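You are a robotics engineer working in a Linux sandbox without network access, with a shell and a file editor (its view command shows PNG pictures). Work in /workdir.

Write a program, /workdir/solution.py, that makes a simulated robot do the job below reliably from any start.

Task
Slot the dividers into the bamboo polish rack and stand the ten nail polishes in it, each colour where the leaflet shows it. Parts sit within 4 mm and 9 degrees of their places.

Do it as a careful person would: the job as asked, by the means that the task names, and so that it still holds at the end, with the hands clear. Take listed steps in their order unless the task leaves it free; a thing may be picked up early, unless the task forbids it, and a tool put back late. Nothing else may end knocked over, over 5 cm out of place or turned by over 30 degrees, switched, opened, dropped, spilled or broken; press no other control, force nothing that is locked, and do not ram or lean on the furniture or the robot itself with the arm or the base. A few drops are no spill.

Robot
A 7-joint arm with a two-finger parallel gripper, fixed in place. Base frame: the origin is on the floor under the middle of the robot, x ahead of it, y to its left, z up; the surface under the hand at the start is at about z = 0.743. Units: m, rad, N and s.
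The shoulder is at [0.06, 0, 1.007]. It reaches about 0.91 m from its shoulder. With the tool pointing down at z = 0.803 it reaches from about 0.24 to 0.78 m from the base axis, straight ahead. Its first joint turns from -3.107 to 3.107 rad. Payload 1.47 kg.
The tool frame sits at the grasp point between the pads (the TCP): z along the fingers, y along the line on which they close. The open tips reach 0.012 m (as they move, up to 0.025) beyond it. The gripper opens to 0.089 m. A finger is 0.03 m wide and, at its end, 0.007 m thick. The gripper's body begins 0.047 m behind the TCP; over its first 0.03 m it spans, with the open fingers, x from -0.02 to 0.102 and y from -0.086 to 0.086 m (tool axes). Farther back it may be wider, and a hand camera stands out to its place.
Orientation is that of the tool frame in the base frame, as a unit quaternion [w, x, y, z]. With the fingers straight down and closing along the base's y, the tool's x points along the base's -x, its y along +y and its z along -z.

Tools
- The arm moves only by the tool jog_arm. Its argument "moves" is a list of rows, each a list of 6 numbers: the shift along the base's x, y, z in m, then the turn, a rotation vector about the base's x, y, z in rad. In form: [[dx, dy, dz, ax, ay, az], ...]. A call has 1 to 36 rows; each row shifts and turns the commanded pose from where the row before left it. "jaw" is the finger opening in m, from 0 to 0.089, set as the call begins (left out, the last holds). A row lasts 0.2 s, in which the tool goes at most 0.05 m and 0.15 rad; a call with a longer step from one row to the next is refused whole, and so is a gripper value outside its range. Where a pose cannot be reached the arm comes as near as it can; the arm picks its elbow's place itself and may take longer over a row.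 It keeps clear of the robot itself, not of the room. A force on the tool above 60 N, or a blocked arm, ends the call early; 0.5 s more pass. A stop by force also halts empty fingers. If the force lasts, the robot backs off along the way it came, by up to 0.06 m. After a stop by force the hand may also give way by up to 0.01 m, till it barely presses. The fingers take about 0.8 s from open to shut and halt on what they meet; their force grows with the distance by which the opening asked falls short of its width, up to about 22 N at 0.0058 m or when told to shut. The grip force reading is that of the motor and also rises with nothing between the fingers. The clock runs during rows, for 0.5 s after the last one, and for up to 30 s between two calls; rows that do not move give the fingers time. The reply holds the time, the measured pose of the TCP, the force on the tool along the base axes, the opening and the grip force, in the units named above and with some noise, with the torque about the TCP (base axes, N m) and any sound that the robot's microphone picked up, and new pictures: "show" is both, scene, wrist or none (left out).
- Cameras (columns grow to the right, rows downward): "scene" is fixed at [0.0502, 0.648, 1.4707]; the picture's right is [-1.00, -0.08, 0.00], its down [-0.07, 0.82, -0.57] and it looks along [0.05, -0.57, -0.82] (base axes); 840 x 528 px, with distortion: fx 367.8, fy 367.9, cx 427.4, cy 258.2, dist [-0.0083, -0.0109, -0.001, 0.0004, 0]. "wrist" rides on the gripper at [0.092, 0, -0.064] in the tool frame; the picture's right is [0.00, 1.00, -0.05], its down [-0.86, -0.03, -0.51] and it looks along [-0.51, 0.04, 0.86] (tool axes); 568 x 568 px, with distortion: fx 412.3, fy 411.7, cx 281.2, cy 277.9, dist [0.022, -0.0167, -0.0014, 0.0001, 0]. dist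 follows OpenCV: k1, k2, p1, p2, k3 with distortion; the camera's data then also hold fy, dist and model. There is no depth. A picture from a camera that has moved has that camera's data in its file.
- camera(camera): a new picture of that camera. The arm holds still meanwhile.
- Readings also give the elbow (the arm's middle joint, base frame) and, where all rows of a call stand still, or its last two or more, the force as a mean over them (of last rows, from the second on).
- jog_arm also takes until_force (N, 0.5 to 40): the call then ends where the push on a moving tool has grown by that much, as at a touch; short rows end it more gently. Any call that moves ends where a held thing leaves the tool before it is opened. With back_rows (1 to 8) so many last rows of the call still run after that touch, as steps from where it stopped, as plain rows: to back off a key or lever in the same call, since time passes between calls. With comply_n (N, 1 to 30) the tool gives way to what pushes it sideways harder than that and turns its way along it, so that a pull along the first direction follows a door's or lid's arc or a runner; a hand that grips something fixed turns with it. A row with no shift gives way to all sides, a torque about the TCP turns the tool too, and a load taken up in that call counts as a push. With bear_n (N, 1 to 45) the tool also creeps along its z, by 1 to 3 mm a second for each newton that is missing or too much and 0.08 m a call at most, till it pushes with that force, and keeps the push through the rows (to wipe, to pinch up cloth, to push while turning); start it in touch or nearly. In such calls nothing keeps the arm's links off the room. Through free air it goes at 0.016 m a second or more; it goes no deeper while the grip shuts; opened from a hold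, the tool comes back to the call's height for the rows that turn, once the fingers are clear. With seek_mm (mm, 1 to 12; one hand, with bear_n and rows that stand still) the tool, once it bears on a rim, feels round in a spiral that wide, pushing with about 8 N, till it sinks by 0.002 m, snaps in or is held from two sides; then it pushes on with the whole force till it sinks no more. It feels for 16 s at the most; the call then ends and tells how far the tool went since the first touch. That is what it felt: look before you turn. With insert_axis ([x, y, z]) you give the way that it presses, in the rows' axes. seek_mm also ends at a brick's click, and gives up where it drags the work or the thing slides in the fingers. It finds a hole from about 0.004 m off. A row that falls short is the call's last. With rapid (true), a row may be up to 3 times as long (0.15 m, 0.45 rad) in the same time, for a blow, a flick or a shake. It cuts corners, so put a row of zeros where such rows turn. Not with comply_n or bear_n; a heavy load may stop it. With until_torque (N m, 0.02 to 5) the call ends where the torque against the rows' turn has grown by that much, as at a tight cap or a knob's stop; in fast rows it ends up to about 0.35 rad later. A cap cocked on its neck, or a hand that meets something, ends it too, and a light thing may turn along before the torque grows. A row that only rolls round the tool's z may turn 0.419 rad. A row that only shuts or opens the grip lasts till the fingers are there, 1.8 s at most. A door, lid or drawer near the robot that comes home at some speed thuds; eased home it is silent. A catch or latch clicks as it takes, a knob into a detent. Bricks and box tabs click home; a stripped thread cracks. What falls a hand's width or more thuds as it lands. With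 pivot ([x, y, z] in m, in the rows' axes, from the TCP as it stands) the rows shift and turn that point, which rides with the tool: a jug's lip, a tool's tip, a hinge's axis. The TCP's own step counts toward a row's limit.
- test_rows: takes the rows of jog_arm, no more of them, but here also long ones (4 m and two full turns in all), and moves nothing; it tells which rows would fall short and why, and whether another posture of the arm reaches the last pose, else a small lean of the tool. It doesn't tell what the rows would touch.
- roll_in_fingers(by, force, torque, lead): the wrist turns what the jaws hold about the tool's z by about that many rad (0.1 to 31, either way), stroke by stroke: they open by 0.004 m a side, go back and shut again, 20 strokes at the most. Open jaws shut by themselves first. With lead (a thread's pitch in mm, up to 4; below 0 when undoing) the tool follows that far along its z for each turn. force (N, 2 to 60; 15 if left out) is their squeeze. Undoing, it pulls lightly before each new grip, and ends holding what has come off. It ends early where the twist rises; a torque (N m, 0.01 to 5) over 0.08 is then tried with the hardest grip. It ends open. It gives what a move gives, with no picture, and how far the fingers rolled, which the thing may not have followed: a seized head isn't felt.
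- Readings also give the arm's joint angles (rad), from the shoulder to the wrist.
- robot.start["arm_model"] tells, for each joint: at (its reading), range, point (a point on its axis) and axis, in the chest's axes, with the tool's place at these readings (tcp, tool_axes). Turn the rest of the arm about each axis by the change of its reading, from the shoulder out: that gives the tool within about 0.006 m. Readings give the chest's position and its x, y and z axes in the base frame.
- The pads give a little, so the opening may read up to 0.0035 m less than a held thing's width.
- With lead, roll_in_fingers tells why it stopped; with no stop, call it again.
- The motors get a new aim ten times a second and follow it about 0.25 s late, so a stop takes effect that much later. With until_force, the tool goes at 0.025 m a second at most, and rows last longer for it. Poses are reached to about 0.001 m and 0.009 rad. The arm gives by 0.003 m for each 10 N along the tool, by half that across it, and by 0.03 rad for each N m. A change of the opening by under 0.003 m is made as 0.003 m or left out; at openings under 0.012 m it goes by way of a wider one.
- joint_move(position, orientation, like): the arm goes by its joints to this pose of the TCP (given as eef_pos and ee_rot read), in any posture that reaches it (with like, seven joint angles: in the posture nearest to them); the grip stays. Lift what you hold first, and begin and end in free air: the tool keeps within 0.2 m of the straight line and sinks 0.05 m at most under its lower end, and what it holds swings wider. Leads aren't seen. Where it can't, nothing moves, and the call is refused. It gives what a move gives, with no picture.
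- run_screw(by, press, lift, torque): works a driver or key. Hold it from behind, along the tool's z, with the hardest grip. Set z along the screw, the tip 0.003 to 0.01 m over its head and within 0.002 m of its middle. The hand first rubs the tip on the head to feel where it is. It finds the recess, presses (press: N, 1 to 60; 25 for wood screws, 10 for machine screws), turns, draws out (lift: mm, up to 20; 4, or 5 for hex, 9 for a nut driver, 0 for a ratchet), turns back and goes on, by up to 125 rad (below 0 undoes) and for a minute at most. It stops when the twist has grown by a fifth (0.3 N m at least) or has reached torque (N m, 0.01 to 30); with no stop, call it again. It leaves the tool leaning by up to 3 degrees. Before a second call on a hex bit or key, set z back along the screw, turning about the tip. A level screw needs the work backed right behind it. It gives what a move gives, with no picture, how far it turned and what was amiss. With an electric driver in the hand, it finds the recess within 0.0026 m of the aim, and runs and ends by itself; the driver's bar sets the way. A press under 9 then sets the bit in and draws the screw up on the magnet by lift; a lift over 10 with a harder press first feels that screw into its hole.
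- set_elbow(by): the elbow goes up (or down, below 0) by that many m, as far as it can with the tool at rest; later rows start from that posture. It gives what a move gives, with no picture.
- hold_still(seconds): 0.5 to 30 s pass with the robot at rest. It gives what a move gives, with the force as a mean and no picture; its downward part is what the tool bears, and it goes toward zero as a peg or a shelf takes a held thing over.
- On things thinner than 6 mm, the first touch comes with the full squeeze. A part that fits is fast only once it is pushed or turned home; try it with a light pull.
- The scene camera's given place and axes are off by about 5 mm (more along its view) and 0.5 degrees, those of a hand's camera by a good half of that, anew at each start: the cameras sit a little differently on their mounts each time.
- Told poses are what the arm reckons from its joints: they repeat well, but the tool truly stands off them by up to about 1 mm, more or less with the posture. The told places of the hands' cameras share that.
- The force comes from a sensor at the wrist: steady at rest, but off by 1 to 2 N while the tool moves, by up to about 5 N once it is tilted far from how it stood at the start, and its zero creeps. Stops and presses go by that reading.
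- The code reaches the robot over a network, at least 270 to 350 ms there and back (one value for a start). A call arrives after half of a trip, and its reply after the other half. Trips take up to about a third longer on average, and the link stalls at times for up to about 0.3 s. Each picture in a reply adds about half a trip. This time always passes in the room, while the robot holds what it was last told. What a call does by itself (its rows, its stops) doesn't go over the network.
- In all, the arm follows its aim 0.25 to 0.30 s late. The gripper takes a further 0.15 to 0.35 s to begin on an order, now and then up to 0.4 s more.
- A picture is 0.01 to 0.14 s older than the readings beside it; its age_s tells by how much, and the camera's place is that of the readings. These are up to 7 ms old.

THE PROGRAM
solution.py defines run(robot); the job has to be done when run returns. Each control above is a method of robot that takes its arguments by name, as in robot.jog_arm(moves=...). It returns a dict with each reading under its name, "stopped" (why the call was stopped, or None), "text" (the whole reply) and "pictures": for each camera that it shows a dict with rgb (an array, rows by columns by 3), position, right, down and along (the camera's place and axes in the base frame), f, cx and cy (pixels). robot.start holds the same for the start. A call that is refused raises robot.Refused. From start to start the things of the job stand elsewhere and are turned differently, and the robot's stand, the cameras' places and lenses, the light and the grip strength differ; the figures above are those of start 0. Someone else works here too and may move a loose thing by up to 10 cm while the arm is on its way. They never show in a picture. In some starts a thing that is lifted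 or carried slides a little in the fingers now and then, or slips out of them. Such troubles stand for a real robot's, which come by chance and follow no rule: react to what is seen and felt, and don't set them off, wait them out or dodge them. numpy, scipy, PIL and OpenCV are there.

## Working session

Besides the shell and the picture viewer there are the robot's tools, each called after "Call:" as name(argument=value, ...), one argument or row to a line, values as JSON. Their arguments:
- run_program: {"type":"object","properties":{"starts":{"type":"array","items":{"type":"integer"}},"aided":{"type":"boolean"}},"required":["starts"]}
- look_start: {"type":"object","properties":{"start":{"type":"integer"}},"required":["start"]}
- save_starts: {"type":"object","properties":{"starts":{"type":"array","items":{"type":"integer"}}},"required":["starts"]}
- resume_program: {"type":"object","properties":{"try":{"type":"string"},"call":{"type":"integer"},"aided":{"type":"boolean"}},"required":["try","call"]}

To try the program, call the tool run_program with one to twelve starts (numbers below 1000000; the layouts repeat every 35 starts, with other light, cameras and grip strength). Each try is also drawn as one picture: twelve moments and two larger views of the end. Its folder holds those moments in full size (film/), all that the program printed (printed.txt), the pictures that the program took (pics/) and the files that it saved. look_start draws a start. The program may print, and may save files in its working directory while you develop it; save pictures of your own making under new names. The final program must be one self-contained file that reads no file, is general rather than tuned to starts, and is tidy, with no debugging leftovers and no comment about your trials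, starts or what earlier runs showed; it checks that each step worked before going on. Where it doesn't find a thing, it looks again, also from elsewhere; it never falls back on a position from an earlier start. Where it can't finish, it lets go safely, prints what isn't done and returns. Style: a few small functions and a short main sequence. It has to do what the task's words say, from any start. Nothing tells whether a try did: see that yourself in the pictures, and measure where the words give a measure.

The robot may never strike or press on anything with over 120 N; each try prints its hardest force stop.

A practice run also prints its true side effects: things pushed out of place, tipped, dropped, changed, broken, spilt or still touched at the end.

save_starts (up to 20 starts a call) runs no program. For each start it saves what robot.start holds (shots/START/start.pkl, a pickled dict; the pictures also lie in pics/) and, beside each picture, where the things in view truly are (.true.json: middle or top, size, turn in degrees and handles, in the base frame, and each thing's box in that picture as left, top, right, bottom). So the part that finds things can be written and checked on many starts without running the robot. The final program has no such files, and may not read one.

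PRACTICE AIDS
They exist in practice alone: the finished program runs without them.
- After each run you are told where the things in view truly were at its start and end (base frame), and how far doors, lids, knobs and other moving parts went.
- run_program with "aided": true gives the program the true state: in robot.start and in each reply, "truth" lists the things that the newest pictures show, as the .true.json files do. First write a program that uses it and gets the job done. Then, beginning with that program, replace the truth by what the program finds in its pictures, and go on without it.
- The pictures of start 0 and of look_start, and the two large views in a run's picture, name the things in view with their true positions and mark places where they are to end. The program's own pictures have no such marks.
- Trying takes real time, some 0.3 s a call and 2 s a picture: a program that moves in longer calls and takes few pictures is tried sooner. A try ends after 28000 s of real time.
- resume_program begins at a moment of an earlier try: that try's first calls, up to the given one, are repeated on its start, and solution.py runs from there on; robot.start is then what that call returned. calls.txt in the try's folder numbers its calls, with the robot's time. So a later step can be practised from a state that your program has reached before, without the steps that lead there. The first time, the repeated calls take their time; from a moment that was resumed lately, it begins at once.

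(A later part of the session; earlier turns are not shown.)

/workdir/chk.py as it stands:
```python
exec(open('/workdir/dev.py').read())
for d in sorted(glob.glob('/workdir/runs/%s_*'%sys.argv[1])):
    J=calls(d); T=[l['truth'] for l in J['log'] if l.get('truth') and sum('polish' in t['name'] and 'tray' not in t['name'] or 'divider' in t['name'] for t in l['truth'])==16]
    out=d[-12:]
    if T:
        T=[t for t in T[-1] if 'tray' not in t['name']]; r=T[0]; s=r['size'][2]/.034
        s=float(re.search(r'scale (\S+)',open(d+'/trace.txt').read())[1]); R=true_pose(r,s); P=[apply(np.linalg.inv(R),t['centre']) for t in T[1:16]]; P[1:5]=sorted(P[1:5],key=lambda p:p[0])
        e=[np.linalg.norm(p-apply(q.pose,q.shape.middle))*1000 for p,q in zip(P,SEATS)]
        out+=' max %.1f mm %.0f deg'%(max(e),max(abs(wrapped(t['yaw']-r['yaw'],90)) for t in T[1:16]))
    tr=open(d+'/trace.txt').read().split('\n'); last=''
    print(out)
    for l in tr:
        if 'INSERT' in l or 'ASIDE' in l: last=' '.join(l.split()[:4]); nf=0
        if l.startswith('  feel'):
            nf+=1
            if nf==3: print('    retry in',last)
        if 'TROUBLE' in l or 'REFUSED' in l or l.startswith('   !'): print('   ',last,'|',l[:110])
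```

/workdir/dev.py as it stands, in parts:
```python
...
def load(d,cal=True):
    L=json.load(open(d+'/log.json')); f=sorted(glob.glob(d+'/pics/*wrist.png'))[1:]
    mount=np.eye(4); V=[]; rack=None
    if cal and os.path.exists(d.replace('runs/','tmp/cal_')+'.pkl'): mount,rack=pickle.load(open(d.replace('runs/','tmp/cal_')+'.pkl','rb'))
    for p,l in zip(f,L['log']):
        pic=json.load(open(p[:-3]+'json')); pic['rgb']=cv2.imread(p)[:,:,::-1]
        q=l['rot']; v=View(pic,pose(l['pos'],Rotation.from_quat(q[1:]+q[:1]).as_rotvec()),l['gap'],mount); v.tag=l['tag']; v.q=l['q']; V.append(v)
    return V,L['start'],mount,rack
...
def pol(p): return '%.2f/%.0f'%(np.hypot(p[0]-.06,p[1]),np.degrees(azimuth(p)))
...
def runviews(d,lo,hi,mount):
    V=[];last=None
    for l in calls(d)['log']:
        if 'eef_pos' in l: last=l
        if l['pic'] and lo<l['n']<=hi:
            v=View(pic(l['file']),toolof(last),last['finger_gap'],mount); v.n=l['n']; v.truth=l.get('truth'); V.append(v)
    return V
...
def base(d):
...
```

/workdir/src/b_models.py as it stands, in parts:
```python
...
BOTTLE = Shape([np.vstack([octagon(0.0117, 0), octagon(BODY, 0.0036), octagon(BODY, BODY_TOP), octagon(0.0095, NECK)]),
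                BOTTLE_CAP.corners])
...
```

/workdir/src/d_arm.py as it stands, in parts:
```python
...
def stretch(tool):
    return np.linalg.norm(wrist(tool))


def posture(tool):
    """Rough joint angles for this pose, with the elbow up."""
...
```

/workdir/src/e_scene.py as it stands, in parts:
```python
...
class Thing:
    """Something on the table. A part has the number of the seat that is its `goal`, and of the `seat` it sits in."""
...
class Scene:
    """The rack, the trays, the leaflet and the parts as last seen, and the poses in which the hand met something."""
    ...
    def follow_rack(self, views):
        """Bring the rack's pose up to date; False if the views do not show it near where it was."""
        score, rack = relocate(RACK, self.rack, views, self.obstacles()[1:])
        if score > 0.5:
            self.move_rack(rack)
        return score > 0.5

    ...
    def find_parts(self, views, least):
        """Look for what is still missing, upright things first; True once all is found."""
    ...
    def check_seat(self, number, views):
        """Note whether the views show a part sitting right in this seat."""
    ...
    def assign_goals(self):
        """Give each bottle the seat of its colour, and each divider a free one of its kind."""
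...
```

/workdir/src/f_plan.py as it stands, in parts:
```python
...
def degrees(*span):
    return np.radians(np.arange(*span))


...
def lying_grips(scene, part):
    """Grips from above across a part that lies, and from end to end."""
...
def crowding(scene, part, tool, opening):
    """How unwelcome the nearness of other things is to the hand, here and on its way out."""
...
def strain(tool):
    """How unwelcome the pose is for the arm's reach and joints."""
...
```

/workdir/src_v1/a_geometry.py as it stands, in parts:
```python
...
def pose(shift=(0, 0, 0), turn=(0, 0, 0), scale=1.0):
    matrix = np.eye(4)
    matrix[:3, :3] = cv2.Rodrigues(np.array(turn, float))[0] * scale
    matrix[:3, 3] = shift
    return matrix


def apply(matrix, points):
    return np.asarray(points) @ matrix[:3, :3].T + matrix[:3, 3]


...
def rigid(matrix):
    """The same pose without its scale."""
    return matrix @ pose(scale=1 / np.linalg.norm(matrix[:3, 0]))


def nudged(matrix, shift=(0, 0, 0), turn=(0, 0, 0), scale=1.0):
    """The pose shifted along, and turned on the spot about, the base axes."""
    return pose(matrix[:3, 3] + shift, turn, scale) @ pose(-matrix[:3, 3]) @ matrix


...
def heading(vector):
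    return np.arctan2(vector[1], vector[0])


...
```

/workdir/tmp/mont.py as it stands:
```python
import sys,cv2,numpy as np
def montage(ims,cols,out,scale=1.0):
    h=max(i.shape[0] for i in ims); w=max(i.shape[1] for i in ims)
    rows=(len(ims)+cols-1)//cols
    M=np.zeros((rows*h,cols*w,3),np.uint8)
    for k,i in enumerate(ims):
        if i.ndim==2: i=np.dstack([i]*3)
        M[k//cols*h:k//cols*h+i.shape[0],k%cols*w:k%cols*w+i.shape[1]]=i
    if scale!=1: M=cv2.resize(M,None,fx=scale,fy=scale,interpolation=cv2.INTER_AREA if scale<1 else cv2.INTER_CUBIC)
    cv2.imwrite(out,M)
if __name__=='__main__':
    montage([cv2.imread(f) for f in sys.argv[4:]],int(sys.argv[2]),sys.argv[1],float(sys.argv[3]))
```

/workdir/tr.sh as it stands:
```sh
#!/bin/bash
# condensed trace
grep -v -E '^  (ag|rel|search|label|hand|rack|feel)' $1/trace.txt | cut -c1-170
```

Call:
run_program(
  starts=[208,209,179,218,206,176,177,178,180,182,184,185],
  aided=true,
)

```text
start 208: the program ran to its end; ended at 795 s after 463 calls; force stops 0; side effects: none; picture: runs/014_start208/film.png
truly, at the start (base frame, m): bamboo polish rack middle [0.604, 0.337, 0.751], turned 78.0 degrees; long divider middle [0.808, 0.136, 0.755], turned 137.0 degrees; short divider middle [0.413, 0.511, 0.755], turned 129.0 degrees; short divider middle [0.449, 0.54, 0.755], turned 129.0 degrees; short divider middle [0.478, 0.432, 0.755], turned 129.0 degrees; short divider middle [0.514, 0.461, 0.755], turned 129.0 degrees; purple nail polish middle [0.466, 0.394, 0.785], turned -81.0 degrees; teal nail polish middle [0.707, 0.036, 0.785], turned -83.0 degrees; red nail polish middle [0.411, 0.345, 0.785], turned 40.0 degrees; pink nail polish middle [0.66, -0.045, 0.749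], turned -93.0 degrees; yellow nail polish middle [0.352, 0.375, 0.785], turned -165.0 degrees; orange nail polish middle [0.659, 0.005, 0.771], turned 40.0 degrees; black nail polish middle [0.291, 0.44, 0.785], turned -147.0 degrees; blue nail polish middle [0.794, 0.027, 0.785], turned -59.0 degrees; green nail polish middle [0.802, 0.23, 0.771], turned 48.0 degrees; white nail polish middle [0.374, 0.481, 0.785], turned -40.0 degrees
truly, at the end (base frame, m): bamboo polish rack middle [0.604, 0.338, 0.751], turned 78.0 degrees; long divider middle [0.604, 0.338, 0.761], turned -102.0 degrees; short divider middle [0.607, 0.355, 0.761], turned 168.0 degrees; short divider middle [0.614, 0.388, 0.761], turned 169.0 degrees; short divider middle [0.6, 0.321, 0.761], turned 169.0 degrees; short divider middle [0.593, 0.288, 0.761], turned -12.0 degrees; purple nail polish middle [0.573, 0.275, 0.78], turned -102.0 degrees; teal nail polish middle [0.581, 0.308, 0.78], turned -10.0 degrees; red nail polish middle [0.587, 0.342, 0.78], turned -13.0 degrees; pink nail polish middle [0.594, 0.374, 0.78], turned -102.0 degrees; yellow nail polish middle [0.6, 0.408, 0.78], turned 168.0 degrees; orange nail polish middle [0.607, 0.268, 0.78], turned 78.0 degrees; black nail polish middle [0.613, 0.3, 0.78], turned -103.0 degrees; blue nail polish middle [0.621, 0.335, 0.78], turned -102.0 degrees; green nail polish middle [0.627, 0.369, 0.78], turned 79.0 degrees; white nail polish middle [0.634, 0.401, 0.78], turned -102.0 degrees
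The dividers and the ten polishes sit in the rack as the leaflet shows them.

start 209: the program ran to its end; ended at 1069 s after 574 calls; force stops 0; side effects: none; picture: runs/014_start209/film.png
truly, at the start (base frame, m): bamboo polish rack middle [0.455, 0.273, 0.757], turned 41.0 degrees; long divider middle [0.697, 0.162, 0.762], turned 138.0 degrees; short divider middle [0.312, 0.571, 0.762], turned 128.0 degrees; short divider middle [0.349, 0.6, 0.762], turned 128.0 degrees; short divider middle [0.375, 0.49, 0.762], turned 128.0 degrees; short divider middle [0.412, 0.519, 0.762], turned 128.0 degrees; pink nail polish middle [0.738, -0.044, 0.756], turned 49.0 degrees; black nail polish middle [0.218, 0.507, 0.792], turned 104.0 degrees; teal nail polish middle [0.316, 0.269, 0.756], turned -63.0 degrees; red nail polish middle [0.628, 0.134, 0.792], turned -89.0 degrees; orange nail polish middle [0.616, 0.03, 0.792], turned 101.0 degrees; yellow nail polish middle [0.345, 0.434, 0.792], turned 162.0 degrees; purple nail polish middle [0.252, 0.566, 0.792], turned -133.0 degrees; blue nail polish middle [0.697, 0.092, 0.792], turned 168.0 degrees; green nail polish middle [0.522, 0.129, 0.792], turned -65.0 degrees; white nail polish middle [0.177, 0.386, 0.759], turned 128.0 degrees
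truly, at the end (base frame, m): bamboo polish rack middle [0.493, 0.238, 0.757], turned 15.0 degrees; long divider middle [0.493, 0.238, 0.768], turned -165.0 degrees; short divider middle [0.476, 0.234, 0.768], turned -75.0 degrees; short divider middle [0.509, 0.242, 0.768], turned 106.0 degrees; short divider middle [0.542, 0.251, 0.768], turned 105.0 degrees; short divider middle [0.443, 0.225, 0.768], turned -75.0 degrees; pink nail polish middle [0.423, 0.237, 0.787], turned 15.0 degrees; black nail polish middle [0.455, 0.245, 0.787], turned 15.0 degrees; teal nail polish middle [0.488, 0.255, 0.787], turned -74.0 degrees; red nail polish middle [0.52, 0.262, 0.787], turned -76.0 degrees; orange nail polish middle [0.554, 0.273, 0.787], turned 106.0 degrees; yellow nail polish middle [0.431, 0.204, 0.787], turned -165.0 degrees; purple nail polish middle [0.465, 0.212, 0.787], turned -74.0 degrees; blue nail polish middle [0.498, 0.221, 0.787], turned -162.0 degrees; green nail polish middle [0.531, 0.23, 0.787], turned 15.0 degrees; white nail polish middle [0.563, 0.24, 0.787], turned -76.0 degrees
The dividers and the ten polishes sit in the rack as the leaflet shows them.

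start 179: the program ran to its end; ended at 1516 s after 798 calls; force stops 0; side effects: none; picture: runs/014_start179/film.png
truly, at the start (base frame, m): bamboo polish rack middle [0.558, 0.237, 0.761], turned -170.0 degrees; long divider middle [0.788, 0.112, 0.765], turned 135.0 degrees; short divider middle [0.427, 0.475, 0.765], turned 123.0 degrees; short divider middle [0.468, 0.502, 0.765], turned 123.0 degrees; short divider middle [0.485, 0.386, 0.765], turned 123.0 degrees; short divider middle [0.525, 0.412, 0.765], turned 123.0 degrees; black nail polish middle [0.68, -0.004, 0.796], turned -173.0 degrees; pink nail polish middle [0.677, -0.119, 0.782], turned -50.0 degrees; purple nail polish middle [0.362, 0.461, 0.796], turned 118.0 degrees; red nail polish middle [0.356, 0.346, 0.796], turned -123.0 degrees; green nail polish middle [0.914, 0.182, 0.759], turned 37.0 degrees; teal nail polish middle [0.399, 0.297, 0.796], turned 167.0 degrees; yellow nail polish middle [0.455, 0.338, 0.796], turned -153.0 degrees; blue nail polish middle [0.648, -0.049, 0.782], turned -108.0 degrees; orange nail polish middle [0.818, 0.034, 0.796], turned -111.0 degrees; white nail polish middle [0.315, 0.404, 0.796], turned -79.0 degrees
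truly, at the end (base frame, m): bamboo polish rack middle [0.56, 0.237, 0.761], turned -171.0 degrees; long divider middle [0.561, 0.236, 0.771], turned 9.0 degrees; short divider middle [0.543, 0.234, 0.771], turned 99.0 degrees; short divider middle [0.508, 0.228, 0.771], turned -81.0 degrees; short divider middle [0.578, 0.239, 0.771], turned -81.0 degrees; short divider middle [0.613, 0.245, 0.771], turned 99.0 degrees; black nail polish middle [0.634, 0.23, 0.791], turned -171.0 degrees; pink nail polish middle [0.598, 0.225, 0.791], turned -81.0 degrees; purple nail polish middle [0.565, 0.219, 0.791], turned 99.0 degrees; red nail polish middle [0.528, 0.214, 0.791], turned -172.0 degrees; green nail polish middle [0.914, 0.182, 0.759], turned 37.0 degrees; teal nail polish middle [0.398, 0.297, 0.796], turned 167.0 degrees; yellow nail polish middle [0.455, 0.338, 0.796], turned -153.0 degrees; blue nail polish middle [0.648, -0.049, 0.782], turned -108.0 degrees; orange nail polish middle [0.818, 0.034, 0.796], turned -111.0 degrees; white nail polish middle [0.315, 0.404, 0.796], turned -79.0 degrees
Not done (there is no safe grip for polish 5 of the back row): polish 5 of the back row, polish 1 of the front row, polish 2 of the front row, polish 3 of the front row, polish 4 of the front row, polish 5 of the front row

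start 218: the program ran to its end; ended at 781 s after 444 calls; force stops 0; side effects: none; picture: runs/014_start218/film.png
truly, at the start (base frame, m): bamboo polish rack middle [0.644, -0.229, 0.757], turned -87.0 degrees; long divider middle [0.695, -0.51, 0.762], turned 74.0 degrees; short divider middle [0.63, 0.086, 0.762], turned 100.0 degrees; short divider middle [0.68, 0.096, 0.762], turned 100.0 degrees; short divider middle [0.65, -0.025, 0.762], turned 100.0 degrees; short divider middle [0.7, -0.015, 0.762], turned 100.0 degrees; black nail polish middle [0.581, 0.041, 0.795], turned 168.0 degrees; pink nail polish middle [0.509, -0.543, 0.795], turned -21.0 degrees; purple nail polish middle [0.589, -0.592, 0.795], turned -27.0 degrees; red nail polish middle [0.527, -0.086, 0.795], turned 77.0 degrees; green nail polish middle [0.483, 0.005, 0.795], turned -120.0 degrees; teal nail polish middle [0.562, -0.416, 0.795], turned -100.0 degrees; yellow nail polish middle [0.533, -0.488, 0.795], turned 124.0 degrees; blue nail polish middle [0.582, -0.052, 0.795], turned -56.0 degrees; orange nail polish middle [0.493, 0.065, 0.795], turned 135.0 degrees; white nail polish middle [0.745, -0.461, 0.795], turned -126.0 degrees
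truly, at the end (base frame, m): bamboo polish rack middle [0.644, -0.231, 0.757], turned -87.0 degrees; long divider middle [0.644, -0.231, 0.768], turned 93.0 degrees; short divider middle [0.641, -0.175, 0.768], turned -177.0 degrees; short divider middle [0.643, -0.212, 0.768], turned -177.0 degrees; short divider middle [0.645, -0.25, 0.768], turned -177.0 degrees; short divider middle [0.647, -0.287, 0.768], turned -177.0 degrees; black nail polish middle [0.659, -0.155, 0.79], turned 93.0 degrees; pink nail polish middle [0.661, -0.193, 0.79], turned 4.0 degrees; purple nail polish middle [0.663, -0.231, 0.79], turned -81.0 degrees; red nail polish middle [0.664, -0.268, 0.79], turned 93.0 degrees; green nail polish middle [0.668, -0.305, 0.79], turned -177.0 degrees; teal nail polish middle [0.622, -0.157, 0.79], turned -87.0 degrees; yellow nail polish middle [0.624, -0.195, 0.79], turned 94.0 degrees; blue nail polish middle [0.626, -0.232, 0.79], turned -85.0 degrees; orange nail polish middle [0.626, -0.269, 0.79], turned 93.0 degrees; white nail polish middle [0.63, -0.307, 0.79], turned -88.0 degrees
The dividers and the ten polishes sit in the rack as the leaflet shows them.

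start 206: the program ran to its end; ended at 880 s after 503 calls; force stops 0; side effects: none; picture: runs/014_start206/film.png
truly, at the start (base frame, m): bamboo polish rack middle [0.529, 0.195, 0.759], turned -55.0 degrees; long divider middle [0.763, 0.111, 0.764], turned 144.0 degrees; short divider middle [0.361, 0.449, 0.764], turned 134.0 degrees; short divider middle [0.396, 0.483, 0.764], turned 134.0 degrees; short divider middle [0.435, 0.372, 0.764], turned 134.0 degrees; short divider middle [0.47, 0.405, 0.764], turned 134.0 degrees; yellow nail polish middle [0.33, 0.372, 0.795], turned 78.0 degrees; blue nail polish middle [0.814, 0.024, 0.795], turned 134.0 degrees; teal nail polish middle [0.429, 0.19, 0.757], turned 146.0 degrees; orange nail polish middle [0.68, 0.062, 0.795], turned 7.0 degrees; green nail polish middle [0.568, -0.066, 0.757], turned -115.0 degrees; red nail polish middle [0.252, 0.359, 0.795], turned 127.0 degrees; pink nail polish middle [0.691, -0.119, 0.78], turned -73.0 degrees; black nail polish middle [0.598, -0.092, 0.757], turned -128.0 degrees; purple nail polish middle [0.289, 0.315, 0.795], turned 139.0 degrees; white nail polish middle [0.598, 0.376, 0.757], turned -179.0 degrees
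truly, at the end (base frame, m): bamboo polish rack middle [0.529, 0.196, 0.759], turned -55.0 degrees; long divider middle [0.53, 0.197, 0.77], turned 125.0 degrees; short divider middle [0.519, 0.212, 0.77], turned 35.0 degrees; short divider middle [0.54, 0.182, 0.77], turned -145.0 degrees; short divider middle [0.561, 0.153, 0.77], turned 35.0 degrees; short divider middle [0.499, 0.24, 0.77], turned 35.0 degrees; yellow nail polish middle [0.503, 0.265, 0.79], turned 35.0 degrees; blue nail polish middle [0.524, 0.236, 0.79], turned -145.0 degrees; teal nail polish middle [0.544, 0.207, 0.79], turned -144.0 degrees; orange nail polish middle [0.564, 0.178, 0.79], turned 34.0 degrees; green nail polish middle [0.586, 0.149, 0.79], turned 35.0 degrees; red nail polish middle [0.474, 0.245, 0.79], turned 125.0 degrees; pink nail polish middle [0.496, 0.216, 0.79], turned -55.0 degrees; black nail polish middle [0.516, 0.188, 0.79], turned -148.0 degrees; purple nail polish middle [0.535, 0.157, 0.79], turned 124.0 degrees; white nail polish middle [0.557, 0.129, 0.79], turned 125.0 degrees
The dividers and the ten polishes sit in the rack as the leaflet shows them.

start 176: the program ran to its end; ended at 725 s after 408 calls; force stops 0; side effects: none; picture: runs/014_start176/film.png
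truly, at the start (base frame, m): bamboo polish rack middle [0.47, 0.328, 0.755], turned -49.0 degrees; long divider middle [0.704, 0.231, 0.76], turned 138.0 degrees; short divider middle [0.299, 0.571, 0.76], turned 127.0 degrees; short divider middle [0.339, 0.601, 0.76], turned 127.0 degrees; short divider middle [0.364, 0.484, 0.76], turned 127.0 degrees; short divider middle [0.404, 0.513, 0.76], turned 127.0 degrees; purple nail polish middle [0.172, 0.505, 0.792], turned 40.0 degrees; yellow nail polish middle [0.611, 0.198, 0.792], turned 56.0 degrees; black nail polish middle [0.584, 0.041, 0.777], turned -93.0 degrees; orange nail polish middle [0.745, 0.257, 0.792], turned 14.0 degrees; teal nail polish middle [0.348, 0.427, 0.792], turned 100.0 degrees; green nail polish middle [0.249, 0.373, 0.792], turned 4.0 degrees; blue nail polish middle [0.532, 0.082, 0.777], turned 45.0 degrees; red nail polish middle [0.221, 0.455, 0.792], turned -158.0 degrees; pink nail polish middle [0.74, 0.017, 0.777], turned 59.0 degrees; white nail polish middle [0.269, 0.474, 0.792], turned -64.0 degrees
truly, at the end (base frame, m): bamboo polish rack middle [0.471, 0.329, 0.755], turned -49.0 degrees; long divider middle [0.472, 0.33, 0.766], turned 131.0 degrees; short divider middle [0.436, 0.371, 0.766], turned 41.0 degrees; short divider middle [0.507, 0.288, 0.766], turned 41.0 degrees; short divider middle [0.484, 0.316, 0.766], turned -140.0 degrees; short divider middle [0.46, 0.343, 0.766], turned 40.0 degrees; purple nail polish middle [0.439, 0.396, 0.787], turned 41.0 degrees; yellow nail polish middle [0.461, 0.369, 0.787], turned 40.0 degrees; black nail polish middle [0.485, 0.342, 0.787], turned -139.0 degrees; orange nail polish middle [0.509, 0.314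, 0.787], turned -51.0 degrees; teal nail polish middle [0.532, 0.286, 0.787], turned 40.0 degrees; green nail polish middle [0.41, 0.373, 0.787], turned -51.0 degrees; blue nail polish middle [0.434, 0.346, 0.787], turned 40.0 degrees; red nail polish middle [0.459, 0.319, 0.787], turned 132.0 degrees; pink nail polish middle [0.482, 0.291, 0.787], turned -49.0 degrees; white nail polish middle [0.505, 0.262, 0.787], turned -138.0 degrees
The dividers and the ten polishes sit in the rack as the leaflet shows them.

start 177: the program ran to its end; ended at 741 s after 412 calls; force stops 0; side effects: none; picture: runs/014_start177/film.png
truly, at the start (base frame, m): bamboo polish rack middle [0.532, 0.366, 0.759], turned 76.0 degrees; long divider middle [0.736, 0.203, 0.764], turned 139.0 degrees; short divider middle [0.334, 0.537, 0.764], turned 135.0 degrees; short divider middle [0.367, 0.57, 0.764], turned 135.0 degrees; short divider middle [0.407, 0.464, 0.764], turned 135.0 degrees; short divider middle [0.44, 0.498, 0.764], turned 135.0 degrees; pink nail polish middle [0.699, -0.052, 0.78], turned 97.0 degrees; black nail polish middle [0.7, 0.154, 0.794], turned -176.0 degrees; orange nail polish middle [0.62, -0.001, 0.78], turned 172.0 degrees; purple nail polish middle [0.385, 0.396, 0.794], turned 152.0 degrees; teal nail polish middle [0.327, 0.374, 0.794], turned -37.0 degrees; red nail polish middle [0.252, 0.509, 0.794], turned -162.0 degrees; blue nail polish middle [0.571, 0.051, 0.78], turned -10.0 degrees; yellow nail polish middle [0.241, 0.44, 0.794], turned -73.0 degrees; green nail polish middle [0.769, 0.21, 0.794], turned 106.0 degrees; white nail polish middle [0.282, 0.381, 0.794], turned 109.0 degrees
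truly, at the end (base frame, m): bamboo polish rack middle [0.532, 0.367, 0.759], turned 76.0 degrees; long divider middle [0.532, 0.367, 0.769], turned -104.0 degrees; short divider middle [0.528, 0.35, 0.769], turned 165.0 degrees; short divider middle [0.545, 0.416, 0.769], turned 166.0 degrees; short divider middle [0.519, 0.317, 0.769], turned -15.0 degrees; short divider middle [0.536, 0.383, 0.769], turned -15.0 degrees; pink nail polish middle [0.498, 0.305, 0.789], turned 76.0 degrees; black nail polish middle [0.507, 0.339, 0.789], turned -104.0 degrees; orange nail polish middle [0.514, 0.37, 0.789], turned -105.0 degrees; purple nail polish middle [0.524, 0.404, 0.789], turned 166.0 degrees; teal nail polish middle [0.533, 0.438, 0.789], turned -105.0 degrees; red nail polish middle [0.532, 0.296, 0.789], turned -106.0 degrees; blue nail polish middle [0.541, 0.329, 0.789], turned 75.0 degrees; yellow nail polish middle [0.547, 0.363, 0.789], turned -104.0 degrees; green nail polish middle [0.557, 0.395, 0.789], turned 165.0 degrees; white nail polish middle [0.566, 0.429, 0.789], turned -14.0 degrees
The dividers and the ten polishes sit in the rack as the leaflet shows them.

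start 178: the program ran to its end; ended at 782 s after 446 calls; force stops 0; side effects: none; picture: runs/014_start178/film.png
truly, at the start (base frame, m): bamboo polish rack middle [0.606, 0.298, 0.751], turned 24.0 degrees; long divider middle [0.837, 0.157, 0.756], turned 145.0 degrees; short divider middle [0.411, 0.523, 0.756], turned 147.0 degrees; short divider middle [0.439, 0.564, 0.756], turned 147.0 degrees; short divider middle [0.503, 0.463, 0.756], turned 147.0 degrees; short divider middle [0.53, 0.505, 0.756], turned 147.0 degrees; teal nail polish middle [0.884, 0.038, 0.788], turned -11.0 degrees; red nail polish middle [0.424, 0.448, 0.788], turned -111.0 degrees; black nail polish middle [0.67, 0.031, 0.773], turned -132.0 degrees; pink nail polish middle [0.761, -0.096, 0.773], turned 75.0 degrees; yellow nail polish middle [0.489, 0.424, 0.788], turned -162.0 degrees; blue nail polish middle [0.811, 0.115, 0.788], turned -27.0 degrees; green nail polish middle [0.384, 0.479, 0.788], turned -174.0 degrees; purple nail polish middle [0.428, 0.377, 0.788], turned -48.0 degrees; orange nail polish middle [0.688, 0.104, 0.788], turned -44.0 degrees; white nail polish middle [0.319, 0.411, 0.788], turned 23.0 degrees
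truly, at the end (base frame, m): bamboo polish rack middle [0.607, 0.298, 0.751], turned 24.0 degrees; long divider middle [0.607, 0.299, 0.762], turned -156.0 degrees; short divider middle [0.623, 0.306, 0.762], turned -66.0 degrees; short divider middle [0.656, 0.321, 0.762], turned -66.0 degrees; short divider middle [0.59, 0.291, 0.762], turned -66.0 degrees; short divider middle [0.557, 0.277, 0.762], turned 114.0 degrees; teal nail polish middle [0.533, 0.285, 0.783], turned -64.0 degrees; red nail polish middle [0.566, 0.301, 0.783], turned -156.0 degrees; black nail polish middle [0.601, 0.316, 0.783], turned -66.0 degrees; pink nail polish middle [0.633, 0.331, 0.783], turned 114.0 degrees; yellow nail polish middle [0.667, 0.345, 0.783], turned -156.0 degrees; blue nail polish middle [0.548, 0.253, 0.783], turned 113.0 degrees; green nail polish middle [0.581, 0.267, 0.783], turned 114.0 degrees; purple nail polish middle [0.613, 0.281, 0.783], turned -67.0 degrees; orange nail polish middle [0.648, 0.298, 0.783], turned -66.0 degrees; white nail polish middle [0.681, 0.312, 0.783], turned 24.0 degrees
The dividers and the ten polishes sit in the rack as the leaflet shows them.

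start 180: the program ran to its end; ended at 727 s after 408 calls; force stops 0; side effects: none; picture: runs/014_start180/film.png
truly, at the start (base frame, m): bamboo polish rack middle [0.476, 0.246, 0.753], turned 31.0 degrees; long divider middle [0.736, 0.197, 0.758], turned 142.0 degrees; short divider middle [0.278, 0.532, 0.758], turned 142.0 degrees; short divider middle [0.309, 0.571, 0.758], turned 142.0 degrees; short divider middle [0.364, 0.464, 0.758], turned 142.0 degrees; short divider middle [0.395, 0.503, 0.758], turned 142.0 degrees; purple nail polish middle [0.229, 0.507, 0.79], turned -136.0 degrees; yellow nail polish middle [0.693, 0.111, 0.79], turned 71.0 degrees; black nail polish middle [0.591, 0.1, 0.79], turned -15.0 degrees; orange nail polish middle [0.699, 0.03, 0.79], turned -53.0 degrees; teal nail polish middle [0.286, 0.321, 0.79], turned 52.0 degrees; green nail polish middle [0.326, 0.394, 0.79], turned -70.0 degrees; blue nail polish middle [0.155, 0.452, 0.79], turned 154.0 degrees; red nail polish middle [0.613, 0.149, 0.79], turned 173.0 degrees; pink nail polish middle [0.291, 0.44, 0.79], turned 174.0 degrees; white nail polish middle [0.776, 0.072, 0.79], turned 79.0 degrees
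truly, at the end (base frame, m): bamboo polish rack middle [0.479, 0.247, 0.753], turned 32.0 degrees; long divider middle [0.478, 0.247, 0.764], turned -148.0 degrees; short divider middle [0.463, 0.238, 0.764], turned -58.0 degrees; short divider middle [0.432, 0.218, 0.764], turned 121.0 degrees; short divider middle [0.524, 0.276, 0.764], turned -59.0 degrees; short divider middle [0.494, 0.256, 0.764], turned -58.0 degrees; purple nail polish middle [0.407, 0.226, 0.785], turned -149.0 degrees; yellow nail polish middle [0.438, 0.244, 0.785], turned 122.0 degrees; black nail polish middle [0.469, 0.263, 0.785], turned 37.0 degrees; orange nail polish middle [0.5, 0.283, 0.785], turned -59.0 degrees; teal nail polish middle [0.531, 0.302, 0.785], turned 31.0 degrees; green nail polish middle [0.426, 0.193, 0.785], turned -149.0 degrees; blue nail polish middle [0.456, 0.213, 0.785], turned 122.0 degrees; red nail polish middle [0.488, 0.232, 0.785], turned -149.0 degrees; pink nail polish middle [0.519, 0.251, 0.785], turned 122.0 degrees; white nail polish middle [0.55, 0.27, 0.785], turned 30.0 degrees
The dividers and the ten polishes sit in the rack as the leaflet shows them.

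start 182: the program ran to its end; ended at 921 s after 526 calls; force stops 0; side effects: none; picture: runs/014_start182/film.png
truly, at the start (base frame, m): bamboo polish rack middle [0.541, 0.376, 0.763], turned 82.0 degrees; long divider middle [0.743, 0.22, 0.767], turned 137.0 degrees; short divider middle [0.355, 0.58, 0.768], turned 114.0 degrees; short divider middle [0.401, 0.6, 0.768], turned 114.0 degrees; short divider middle [0.399, 0.479, 0.768], turned 114.0 degrees; short divider middle [0.445, 0.5, 0.768], turned 114.0 degrees; purple nail polish middle [0.275, 0.424, 0.8], turned -3.0 degrees; teal nail polish middle [0.247, 0.478, 0.8], turned 96.0 degrees; red nail polish middle [0.585, 0.159, 0.8], turned -96.0 degrees; pink nail polish middle [0.708, 0.023, 0.8], turned 173.0 degrees; yellow nail polish middle [0.348, 0.421, 0.8], turned 109.0 degrees; orange nail polish middle [0.692, 0.16, 0.8], turned -117.0 degrees; black nail polish middle [0.557, 0.089, 0.785], turned -27.0 degrees; blue nail polish middle [0.666, 0.238, 0.8], turned -101.0 degrees; green nail polish middle [0.274, 0.38, 0.8], turned 84.0 degrees; white nail polish middle [0.219, 0.53, 0.8], turned -134.0 degrees
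truly, at the end (base frame, m): bamboo polish rack middle [0.541, 0.376, 0.763], turned 82.0 degrees; long divider middle [0.541, 0.376, 0.773], turned -98.0 degrees; short divider middle [0.549, 0.43, 0.773], turned 172.0 degrees; short divider middle [0.544, 0.394, 0.773], turned 172.0 degrees; short divider middle [0.534, 0.322, 0.773], turned -8.0 degrees; short divider middle [0.538, 0.358, 0.773], turned -8.0 degrees; purple nail polish middle [0.513, 0.307, 0.795], turned -7.0 degrees; teal nail polish middle [0.518, 0.344, 0.795], turned 82.0 degrees; red nail polish middle [0.523, 0.379, 0.795], turned -98.0 degrees; pink nail polish middle [0.528, 0.415, 0.795], turned -99.0 degrees; yellow nail polish middle [0.534, 0.451, 0.795], turned 172.0 degrees; orange nail polish middle [0.549, 0.302, 0.795], turned -98.0 degrees; black nail polish middle [0.555, 0.338, 0.795], turned 84.0 degrees; blue nail polish middle [0.559, 0.374, 0.795], turned -97.0 degrees; green nail polish middle [0.564, 0.41, 0.795], turned 82.0 degrees; white nail polish middle [0.57, 0.447, 0.795], turned 173.0 degrees
The dividers and the ten polishes sit in the rack as the leaflet shows them.

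start 184: the program ran to its end; ended at 928 s after 528 calls; force stops 0; side effects: none; picture: runs/014_start184/film.png
truly, at the start (base frame, m): bamboo polish rack middle [0.57, 0.348, 0.763], turned 75.0 degrees; long divider middle [0.799, 0.259, 0.768], turned 143.0 degrees; short divider middle [0.351, 0.566, 0.768], turned 154.0 degrees; short divider middle [0.375, 0.614, 0.768], turned 154.0 degrees; short divider middle [0.457, 0.514, 0.768], turned 154.0 degrees; short divider middle [0.481, 0.562, 0.768], turned 154.0 degrees; pink nail polish middle [0.747, -0.009, 0.786], turned 18.0 degrees; black nail polish middle [0.634, 0.106, 0.786], turned 164.0 degrees; orange nail polish middle [0.393, 0.379, 0.802], turned -141.0 degrees; purple nail polish middle [0.257, 0.464, 0.802], turned -154.0 degrees; teal nail polish middle [0.368, 0.46, 0.802], turned -129.0 degrees; red nail polish middle [0.716, 0.212, 0.802], turned 103.0 degrees; blue nail polish middle [0.839, 0.119, 0.802], turned 76.0 degrees; yellow nail polish middle [0.32, 0.414, 0.802], turned 108.0 degrees; green nail polish middle [0.435, 0.334, 0.802], turned 72.0 degrees; white nail polish middle [0.642, 0.163, 0.802], turned -38.0 degrees
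truly, at the end (base frame, m): bamboo polish rack middle [0.57, 0.348, 0.763], turned 75.0 degrees; long divider middle [0.57, 0.348, 0.775], turned -105.0 degrees; short divider middle [0.554, 0.291, 0.775], turned 165.0 degrees; short divider middle [0.585, 0.405, 0.775], turned 165.0 degrees; short divider middle [0.565, 0.329, 0.775], turned 165.0 degrees; short divider middle [0.575, 0.367, 0.775], turned 165.0 degrees; pink nail polish middle [0.529, 0.279, 0.797], turned 166.0 degrees; black nail polish middle [0.541, 0.316, 0.797], turned 164.0 degrees; orange nail polish middle [0.55, 0.354, 0.797], turned 164.0 degrees; purple nail polish middle [0.561, 0.392, 0.797], turned 165.0 degrees; teal nail polish middle [0.571, 0.43, 0.797], turned -106.0 degrees; red nail polish middle [0.568, 0.268, 0.797], turned 75.0 degrees; blue nail polish middle [0.579, 0.305, 0.797], turned 164.0 degrees; yellow nail polish middle [0.588, 0.343, 0.797], turned 75.0 degrees; green nail polish middle [0.599, 0.38, 0.797], turned 73.0 degrees; white nail polish middle [0.609, 0.419, 0.797], turned -14.0 degrees
The dividers and the ten polishes sit in the rack as the leaflet shows them.

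start 185: the program ran to its end; ended at 772 s after 444 calls; force stops 0; side effects: none; picture: runs/014_start185/film.png
truly, at the start (base frame, m): bamboo polish rack middle [0.47, 0.21, 0.764], turned -30.0 degrees; long divider middle [0.739, 0.132, 0.769], turned 140.0 degrees; short divider middle [0.361, 0.501, 0.769], turned 120.0 degrees; short divider middle [0.406, 0.526, 0.769], turned 120.0 degrees; short divider middle [0.417, 0.403, 0.769], turned 120.0 degrees; short divider middle [0.461, 0.428, 0.769], turned 120.0 degrees; black nail polish middle [0.627, 0.03, 0.802], turned -154.0 degrees; pink nail polish middle [0.684, -0.121, 0.787], turned 124.0 degrees; purple nail polish middle [0.524, 0.409, 0.787], turned -39.0 degrees; red nail polish middle [0.285, 0.387, 0.802], turned 5.0 degrees; green nail polish middle [0.554, 0.062, 0.802], turned 7.0 degrees; teal nail polish middle [0.381, 0.34, 0.802], turned 66.0 degrees; yellow nail polish middle [0.354, 0.447, 0.802], turned -146.0 degrees; blue nail polish middle [0.258, 0.442, 0.802], turned 0.0 degrees; orange nail polish middle [0.598, -0.052, 0.787], turned 87.0 degrees; white nail polish middle [0.719, -0.018, 0.802], turned 128.0 degrees
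truly, at the end (base frame, m): bamboo polish rack middle [0.472, 0.209, 0.764], turned -30.0 degrees; long divider middle [0.472, 0.209, 0.776], turned 150.0 degrees; short divider middle [0.456, 0.219, 0.776], turned -120.0 degrees; short divider middle [0.488, 0.2, 0.776], turned 60.0 degrees; short divider middle [0.52, 0.182, 0.776], turned 60.0 degrees; short divider middle [0.423, 0.238, 0.776], turned 61.0 degrees; black nail polish middle [0.417, 0.263, 0.797], turned -120.0 degrees; pink nail polish middle [0.449, 0.245, 0.797], turned 151.0 degrees; purple nail polish middle [0.482, 0.225, 0.797], turned -121.0 degrees; red nail polish middle [0.513, 0.208, 0.797], turned -30.0 degrees; green nail polish middle [0.547, 0.188, 0.797], turned -30.0 degrees; teal nail polish middle [0.397, 0.231, 0.797], turned 62.0 degrees; yellow nail polish middle [0.43, 0.212, 0.797], turned -120.0 degrees; blue nail polish middle [0.463, 0.193, 0.797], turned -117.0 degrees; orange nail polish middle [0.495, 0.175, 0.797], turned 150.0 degrees; white nail polish middle [0.527, 0.157, 0.797], turned 150.0 degrees
The dividers and the ten polishes sit in the rack as the leaflet shows them.
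```

```bash
cd /workdir; python3 chk.py 014; ./tr.sh runs/014_start179 | head -50
```

```text
014_start176 max 2.6 mm 2 deg
014_start177 max 2.0 mm 2 deg
    retry in 81 INSERT goal 0
014_start178 max 2.0 mm 2 deg
    201 INSERT goal 4 |    REFUSED 213 joint_move it found no way there; nothing moved [ 0.54  0.83  0.    0.95 -0.18  1.38 -1.42]
014_start179 max 437.8 mm 30 deg
    249 INSERT goal 5 | 270 TROUBLE there is no safe grip for polish 5 of the back row
    249 INSERT goal 5 | 318 TROUBLE there is no safe grip for polish 5 of the back row
    249 INSERT goal 5 | 366 TROUBLE there is no safe grip for polish 5 of the back row
    249 INSERT goal 5 | 414 TROUBLE there is no safe grip for polish 5 of the back row
    249 INSERT goal 5 | 462 TROUBLE there is no safe grip for polish 5 of the back row
    249 INSERT goal 5 | 510 TROUBLE there is no safe grip for polish 5 of the back row
    249 INSERT goal 5 | 558 TROUBLE there is no safe grip for polish 5 of the back row
    249 INSERT goal 5 | 606 TROUBLE there is no safe grip for polish 5 of the back row
    249 INSERT goal 5 | 654 TROUBLE there is no safe grip for polish 5 of the back row
    249 INSERT goal 5 | 702 TROUBLE there is no safe grip for polish 5 of the back row
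    249 INSERT goal 5 | 750 TROUBLE there is no safe grip for polish 5 of the back row
    249 INSERT goal 5 | 798 TROUBLE there is no safe grip for polish 5 of the back row
014_start180 max 2.3 mm 5 deg
014_start182 max 1.7 mm 2 deg
    144 INSERT goal 3 |    ! 155 jog_arm stopped in row 6: the held thing left the tool; the commanded pose is now the measured one {}
    144 INSERT goal 3 | 155 TROUBLE a part slipped out of the fingers
    308 INSERT goal 9 |    ! 319 jog_arm stopped in row 6: the held thing left the tool; the commanded pose is now the measured one {}
    308 INSERT goal 9 | 319 TROUBLE a part slipped out of the fingers
014_start184 max 2.2 mm 2 deg
    249 INSERT goal 5 |    ! 260 jog_arm stopped in row 5: the held thing left the tool; the commanded pose is now the measured one {}
    249 INSERT goal 5 | 260 TROUBLE a part slipped out of the fingers
014_start185 max 1.7 mm 3 deg
014_start206 max 2.8 mm 3 deg
014_start208 max 1.8 mm 2 deg
014_start209 max 2.2 mm 3 deg
    314 ASIDE goal 5 | 330 TROUBLE the spot for a part is not free
    retry in 314 ASIDE goal 5
014_start218 max 1.4 mm 6 deg
24 RACK [558.69 236.38 744.18] -170.46 scale 0.967 mount [-2.29 -0.19  1.13]
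33 STOCK
81  stock: LE_ TR TR LO0 SH1 SH2 SH3 SH4 BO14 BO11 BO6 BO8 BO10 BO13 BO12 BO7 BO5 BO9_
81 INSERT goal 0 [0.79 0.11] cost 1.17 w 3 lean 20>20 up 1 1
102 INSERT goal 1 [0.53 0.41] cost 0.95 w 3 lean 10>10 up 1 1
123 INSERT goal 2 [0.49 0.39] cost 1.04 w 3 lean 10>10 up 1 1
144 INSERT goal 3 [0.43 0.48] cost 1.13 w 3 lean 10>10 up 1 1
165 INSERT goal 4 [0.47 0.5 ] cost 1.14 w 3 lean 10>10 up 1 1
186 INSERT goal 6 [ 0.68 -0.12] cost 0.31 w 14 lean 0>0 up 1 1
207 INSERT goal 8 [0.36 0.35] cost 0.01 w 14 lean 0>0 up 1 1
228 INSERT goal 7 [0.36 0.46] cost 0.01 w 14 lean 0>0 up 1 1
249 INSERT goal 5 [ 0.68 -0.  ] cost 0.01 w 14 lean 0>0 up 1 1
270 TROUBLE there is no safe grip for polish 5 of the back row
270 STOCK
318  stock: LE_ LO0@0 SH1@1 SH2@2 SH3@3 SH4@4 BO5@5 BO6@6 BO7@7 BO8@8 TR TR BO11 BO14 BO12 BO13 BO10 BO9_
318 TROUBLE there is no safe grip for polish 5 of the back row
318 STOCK
366  stock: LE_ LO0@0 SH1@1 SH2@2 SH3@3 SH4@4 BO5@5 BO6@6 BO7@7 BO8@8 TR TR BO11 BO14 BO12 BO13 BO10 BO9_
366 TROUBLE there is no safe grip for polish 5 of the back row
366 STOCK
414  stock: LE_ LO0@0 SH1@1 SH2@2 SH3@3 SH4@4 BO5@5 BO6@6 BO7@7 BO8@8 TR TR BO11 BO14 BO12 BO10 BO13 BO9_
414 TROUBLE there is no safe grip for polish 5 of the back row
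414 STOCK
462  stock: LE_ LO0@0 SH1@1 SH2@2 SH3@3 SH4@4 BO5@5 BO6@6 BO7@7 BO8@8 TR TR BO11 BO14 BO10 BO12 BO13 BO9_
462 TROUBLE there is no safe grip for polish 5 of the back row
462 STOCK
510  stock: LE_ LO0@0 SH1@1 SH2@2 SH3@3 SH4@4 BO5@5 BO6@6 BO7@7 BO8@8 TR TR BO12 BO14 BO13 BO10 BO11 BO9_
510 TROUBLE there is no safe grip for polish 5 of the back row
510 STOCK
558  stock: LE_ LO0@0 SH1@1 SH2@2 SH3@3 SH4@4 BO5@5 BO6@6 BO7@7 BO8@8 TR TR BO11 BO13 BO12 BO14 BO10 BO9_
558 TROUBLE there is no safe grip for polish 5 of the back row
558 STOCK
606  stock: LE_ LO0@0 SH1@1 SH2@2 SH3@3 SH4@4 BO5@5 BO6@6 BO7@7 BO8@8 TR TR BO14 BO11 BO12 BO13 BO10 BO9_
606 TROUBLE there is no safe grip for polish 5 of the back row
606 STOCK
654  stock: LE_ LO0@0 SH1@1 SH2@2 SH3@3 SH4@4 BO5@5 BO6@6 BO7@7 BO8@8 TR TR BO14 BO11 BO10 BO12 BO13 BO9_
654 TROUBLE there is no safe grip for polish 5 of the back row
654 STOCK
702  stock: LE_ LO0@0 SH1@1 SH2@2 SH3@3 SH4@4 BO5@5 BO6@6 BO7@7 BO8@8 TR TR BO11 BO14 BO13 BO12 BO10 BO9_
702 TROUBLE there is no safe grip for polish 5 of the back row
702 STOCK
750  stock: LE_ LO0@0 SH1@1 SH2@2 SH3@3 SH4@4 BO5@5 BO6@6 BO7@7 BO8@8 TR TR BO11 BO14 BO13 BO12 BO10 BO9_
750 TROUBLE there is no safe grip for polish 5 of the back row
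750 STOCK
798  stock: LE_ LO0@0 SH1@1 SH2@2 SH3@3 SH4@4 BO5@5 BO6@6 BO7@7 BO8@8 TR TR BO14 BO11 BO13 BO12 BO10 BO9_
798 TROUBLE there is no safe grip for polish 5 of the back row
cpu 384.19
```

View /workdir/runs/014_start179/film.png

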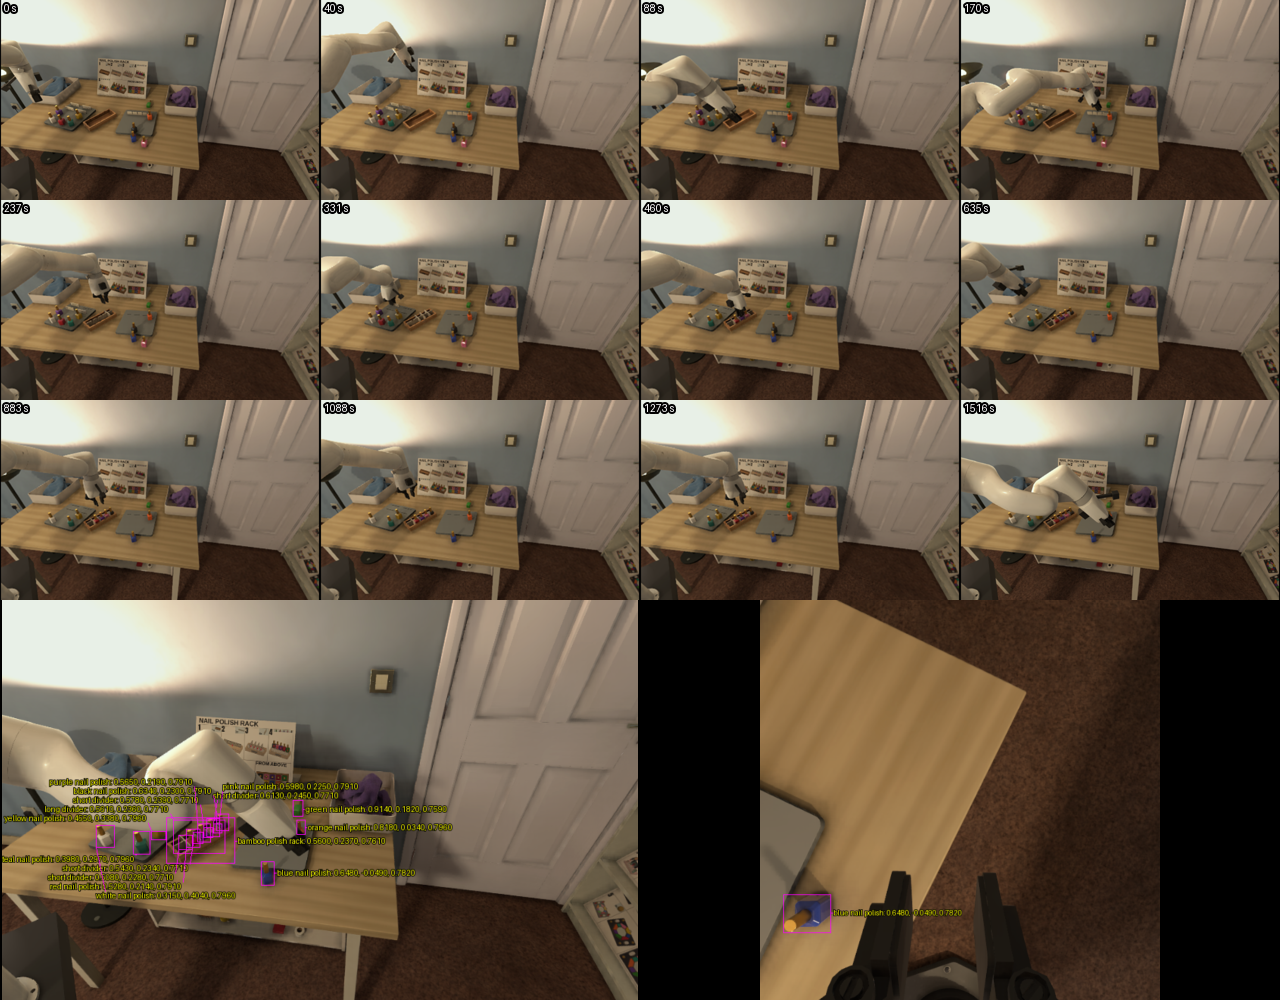

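```bash
cd /workdir && grep -n ASIDE runs/013_start144/trace.txt; cat > tmp/t20.py <<'E'
exec(open('/workdir/dev.py').read())
d='/workdir/runs/014_start179'
m,sc=base(d)
V=runviews(d,270,318,m)
t=time.time()
sc.follow_rack(V[:4])
for n in range(15): sc.check_seat(n,V[:4])
sc.find_parts(V,.72); sc.assign_goals(); print(time.time()-t)
pickle.dump([( [k for k,v in globals().items() if v is t.shape][0],t.pose,t.seat,t.goal) for t in sc.things]+[sc.rack,sc.known.points],open('tmp/sc179.pkl','wb'))
E
python3 tmp/t20.py
cat > tmp/t21.py <<'E'
exec(open('/workdir/dev.py').read())
def loadsc(f):
    L=pickle.load(open(f,'rb')); sc=Scene(L[-2]); sc.known=ConvexHull(L[-1])
    for n,p,s,g in L[:-2]:
        t=Thing(globals()[n],p,s); t.goal=g; sc.things.append(t)
    return sc
sc=loadsc('tmp/sc179.pkl')
b=[t for t in sc.things if t.goal==9][0]
print(b.pose, pol(apply(b.pose,BOTTLE.middle)), np.degrees(heading(b.pose[:3,2])))
for g in lying_grips(sc,b):
    t=rigid(b.pose)@g.tool
    if stretch(t)<.67: print('%.0f lean %.0f cost %.2f stretch %.3f %.3f strain %.2f crowd %.2f'%(g.width*1000,np.degrees(np.arccos(-t[2,2])),g.cost,stretch(t),stretch(nudged(t,Z*.04)),strain(t),crowding(sc,b,t,g.opening)),np.degrees(heading(t[:3,2])),np.array(posture(t)))
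E
python3 tmp/t21.py; diff <(sed -n '/def lying_grips/,/^def crowding/p' src_v1/f_plan.py) /dev/null
```

```text
177:374 ASIDE goal 9 [0.87 0.13] cost 8.69 w 14 lean 46>46 up 0 0
183:393 ASIDE goal 9 [0.73 0.01] cost 1.78 w 30 lean 50>40 up 0 1
22.085431337356567
[[-0.631 -0.     0.732  0.887]
 [ 0.732 -0.     0.631  0.157]
 [ 0.     0.967  0.     0.759]
 [ 0.     0.     0.     1.   ]] 0.87/12 40.791130301460456
30 lean 40 cost 0.77 stretch 0.660 0.656 strain inf crowd 0.00 40.791130301460434 [ 0.117  1.511  0.     0.4    0.585  0.711 -0.944]
30 lean 50 cost 0.93 stretch 0.644 0.638 strain inf crowd 0.00 40.791130301460434 [ 0.11   1.425  0.     0.653  1.04   0.527 -1.39 ]
30 lean 60 cost 1.04 stretch 0.635 0.627 strain 4.88 crowd 23.00 40.791130301460434 [ 0.111  1.381  0.     0.822 -1.533 -0.512  1.197]
14 lean 46 cost 3.57 stretch 0.659 0.654 strain inf crowd 0.15 14.930277022162949 [ 0.22   1.558  0.     0.4    0.076  0.39  -0.704]
14 lean 54 cost 3.73 stretch 0.651 0.643 strain inf crowd 0.00 21.94673866295439 [ 0.21   1.609  0.     0.4    0.624  0.241 -1.239]
14 lean 51 cost 2.61 stretch 0.660 0.654 strain inf crowd 0.00 30.8949844540528 [ 0.176  1.577  0.     0.4    0.76   0.412 -1.222]
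14 lean 63 cost 3.84 stretch 0.649 0.640 strain inf crowd 0.00 27.575836572932175 [ 0.214  1.605  0.     0.467 -1.521 -0.238  0.92 ]
14 lean 61 cost 2.73 stretch 0.654 0.646 strain inf crowd 0.00 33.94621787134296 [ 0.176  1.618  0.     0.4    1.304  0.374 -1.739]
14 lean 60 cost 1.54 stretch 0.663 0.656 strain inf crowd 0.35 40.791130301460434 [ 0.139  1.603  0.     0.4    1.262  0.515 -1.532]
1,33d0
< def lying_grips(place, scale, support):
<     """Grips across the body, across the cap and from end to end of a bottle that lies."""
<     along, across = heading(place[:3, 2]), unit(np.cross(Z, place[:3, 2]))
<     body = np.ptp(apply(place, BOTTLE.corners) @ across)
<     holds = [(0.024, along, body, [0], 0.0), (0.061, along, CAP * scale, degrees(-24, 25, 12), 0.5),
<              (CAP_TOP / 2, along + np.pi / 2, CAP_TOP * scale, [0], 2.0)]
<     for (height, facing, width, sides, cost), back, lean in itertools.product(holds, (0, np.pi), degrees(-20, 65, 10)):
<         for side in sides:
<             tool, opening = pads_at(apply(place, Z * height), width, 0.009, facing + back, lean, side), min(OPEN, width + 0.012)
<             lowest = min(apply(tool, np.vstack(finger_solids(gap)))[:, 2].min() for gap in (width, opening))
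<             rise = max(0, support + 0.0025 - lowest)
<             tool = np.linalg.inv(rigid(place)) @ nudged(tool, way_out(tool) * rise / np.cos(side))
<             yield Grip(tool, tool, width, opening, cost + 0.5 * abs(lean) + 4 * abs(side) + 100 * rise)
< 
< 
< def stands(place):
<     return rigid(place)[2, 2] > 0.8
< 
< 
< def grips_for(scene, shape, place):
<     if shape is LONG_DIVIDER:
<         return face_grips(scene.scale, PITCH * np.arange(-2, 3))
<     if shape is SHORT_DIVIDER:
<         return face_grips(scene.scale, (-0.028, -0.021, 0.021, 0.028))
<     return cap_grips(scene.scale) if stands(place) else lying_grips(place, scene.scale, scene.support(apply(place, BOTTLE.middle)))
< 
< 
< def way_out(tool):
<     """The steepest way up along the pads."""
<     return unit(Z - tool[:3, 1] * tool[2, 1])
< 
< 
< def crowding(scene, part, tool, opening):
```

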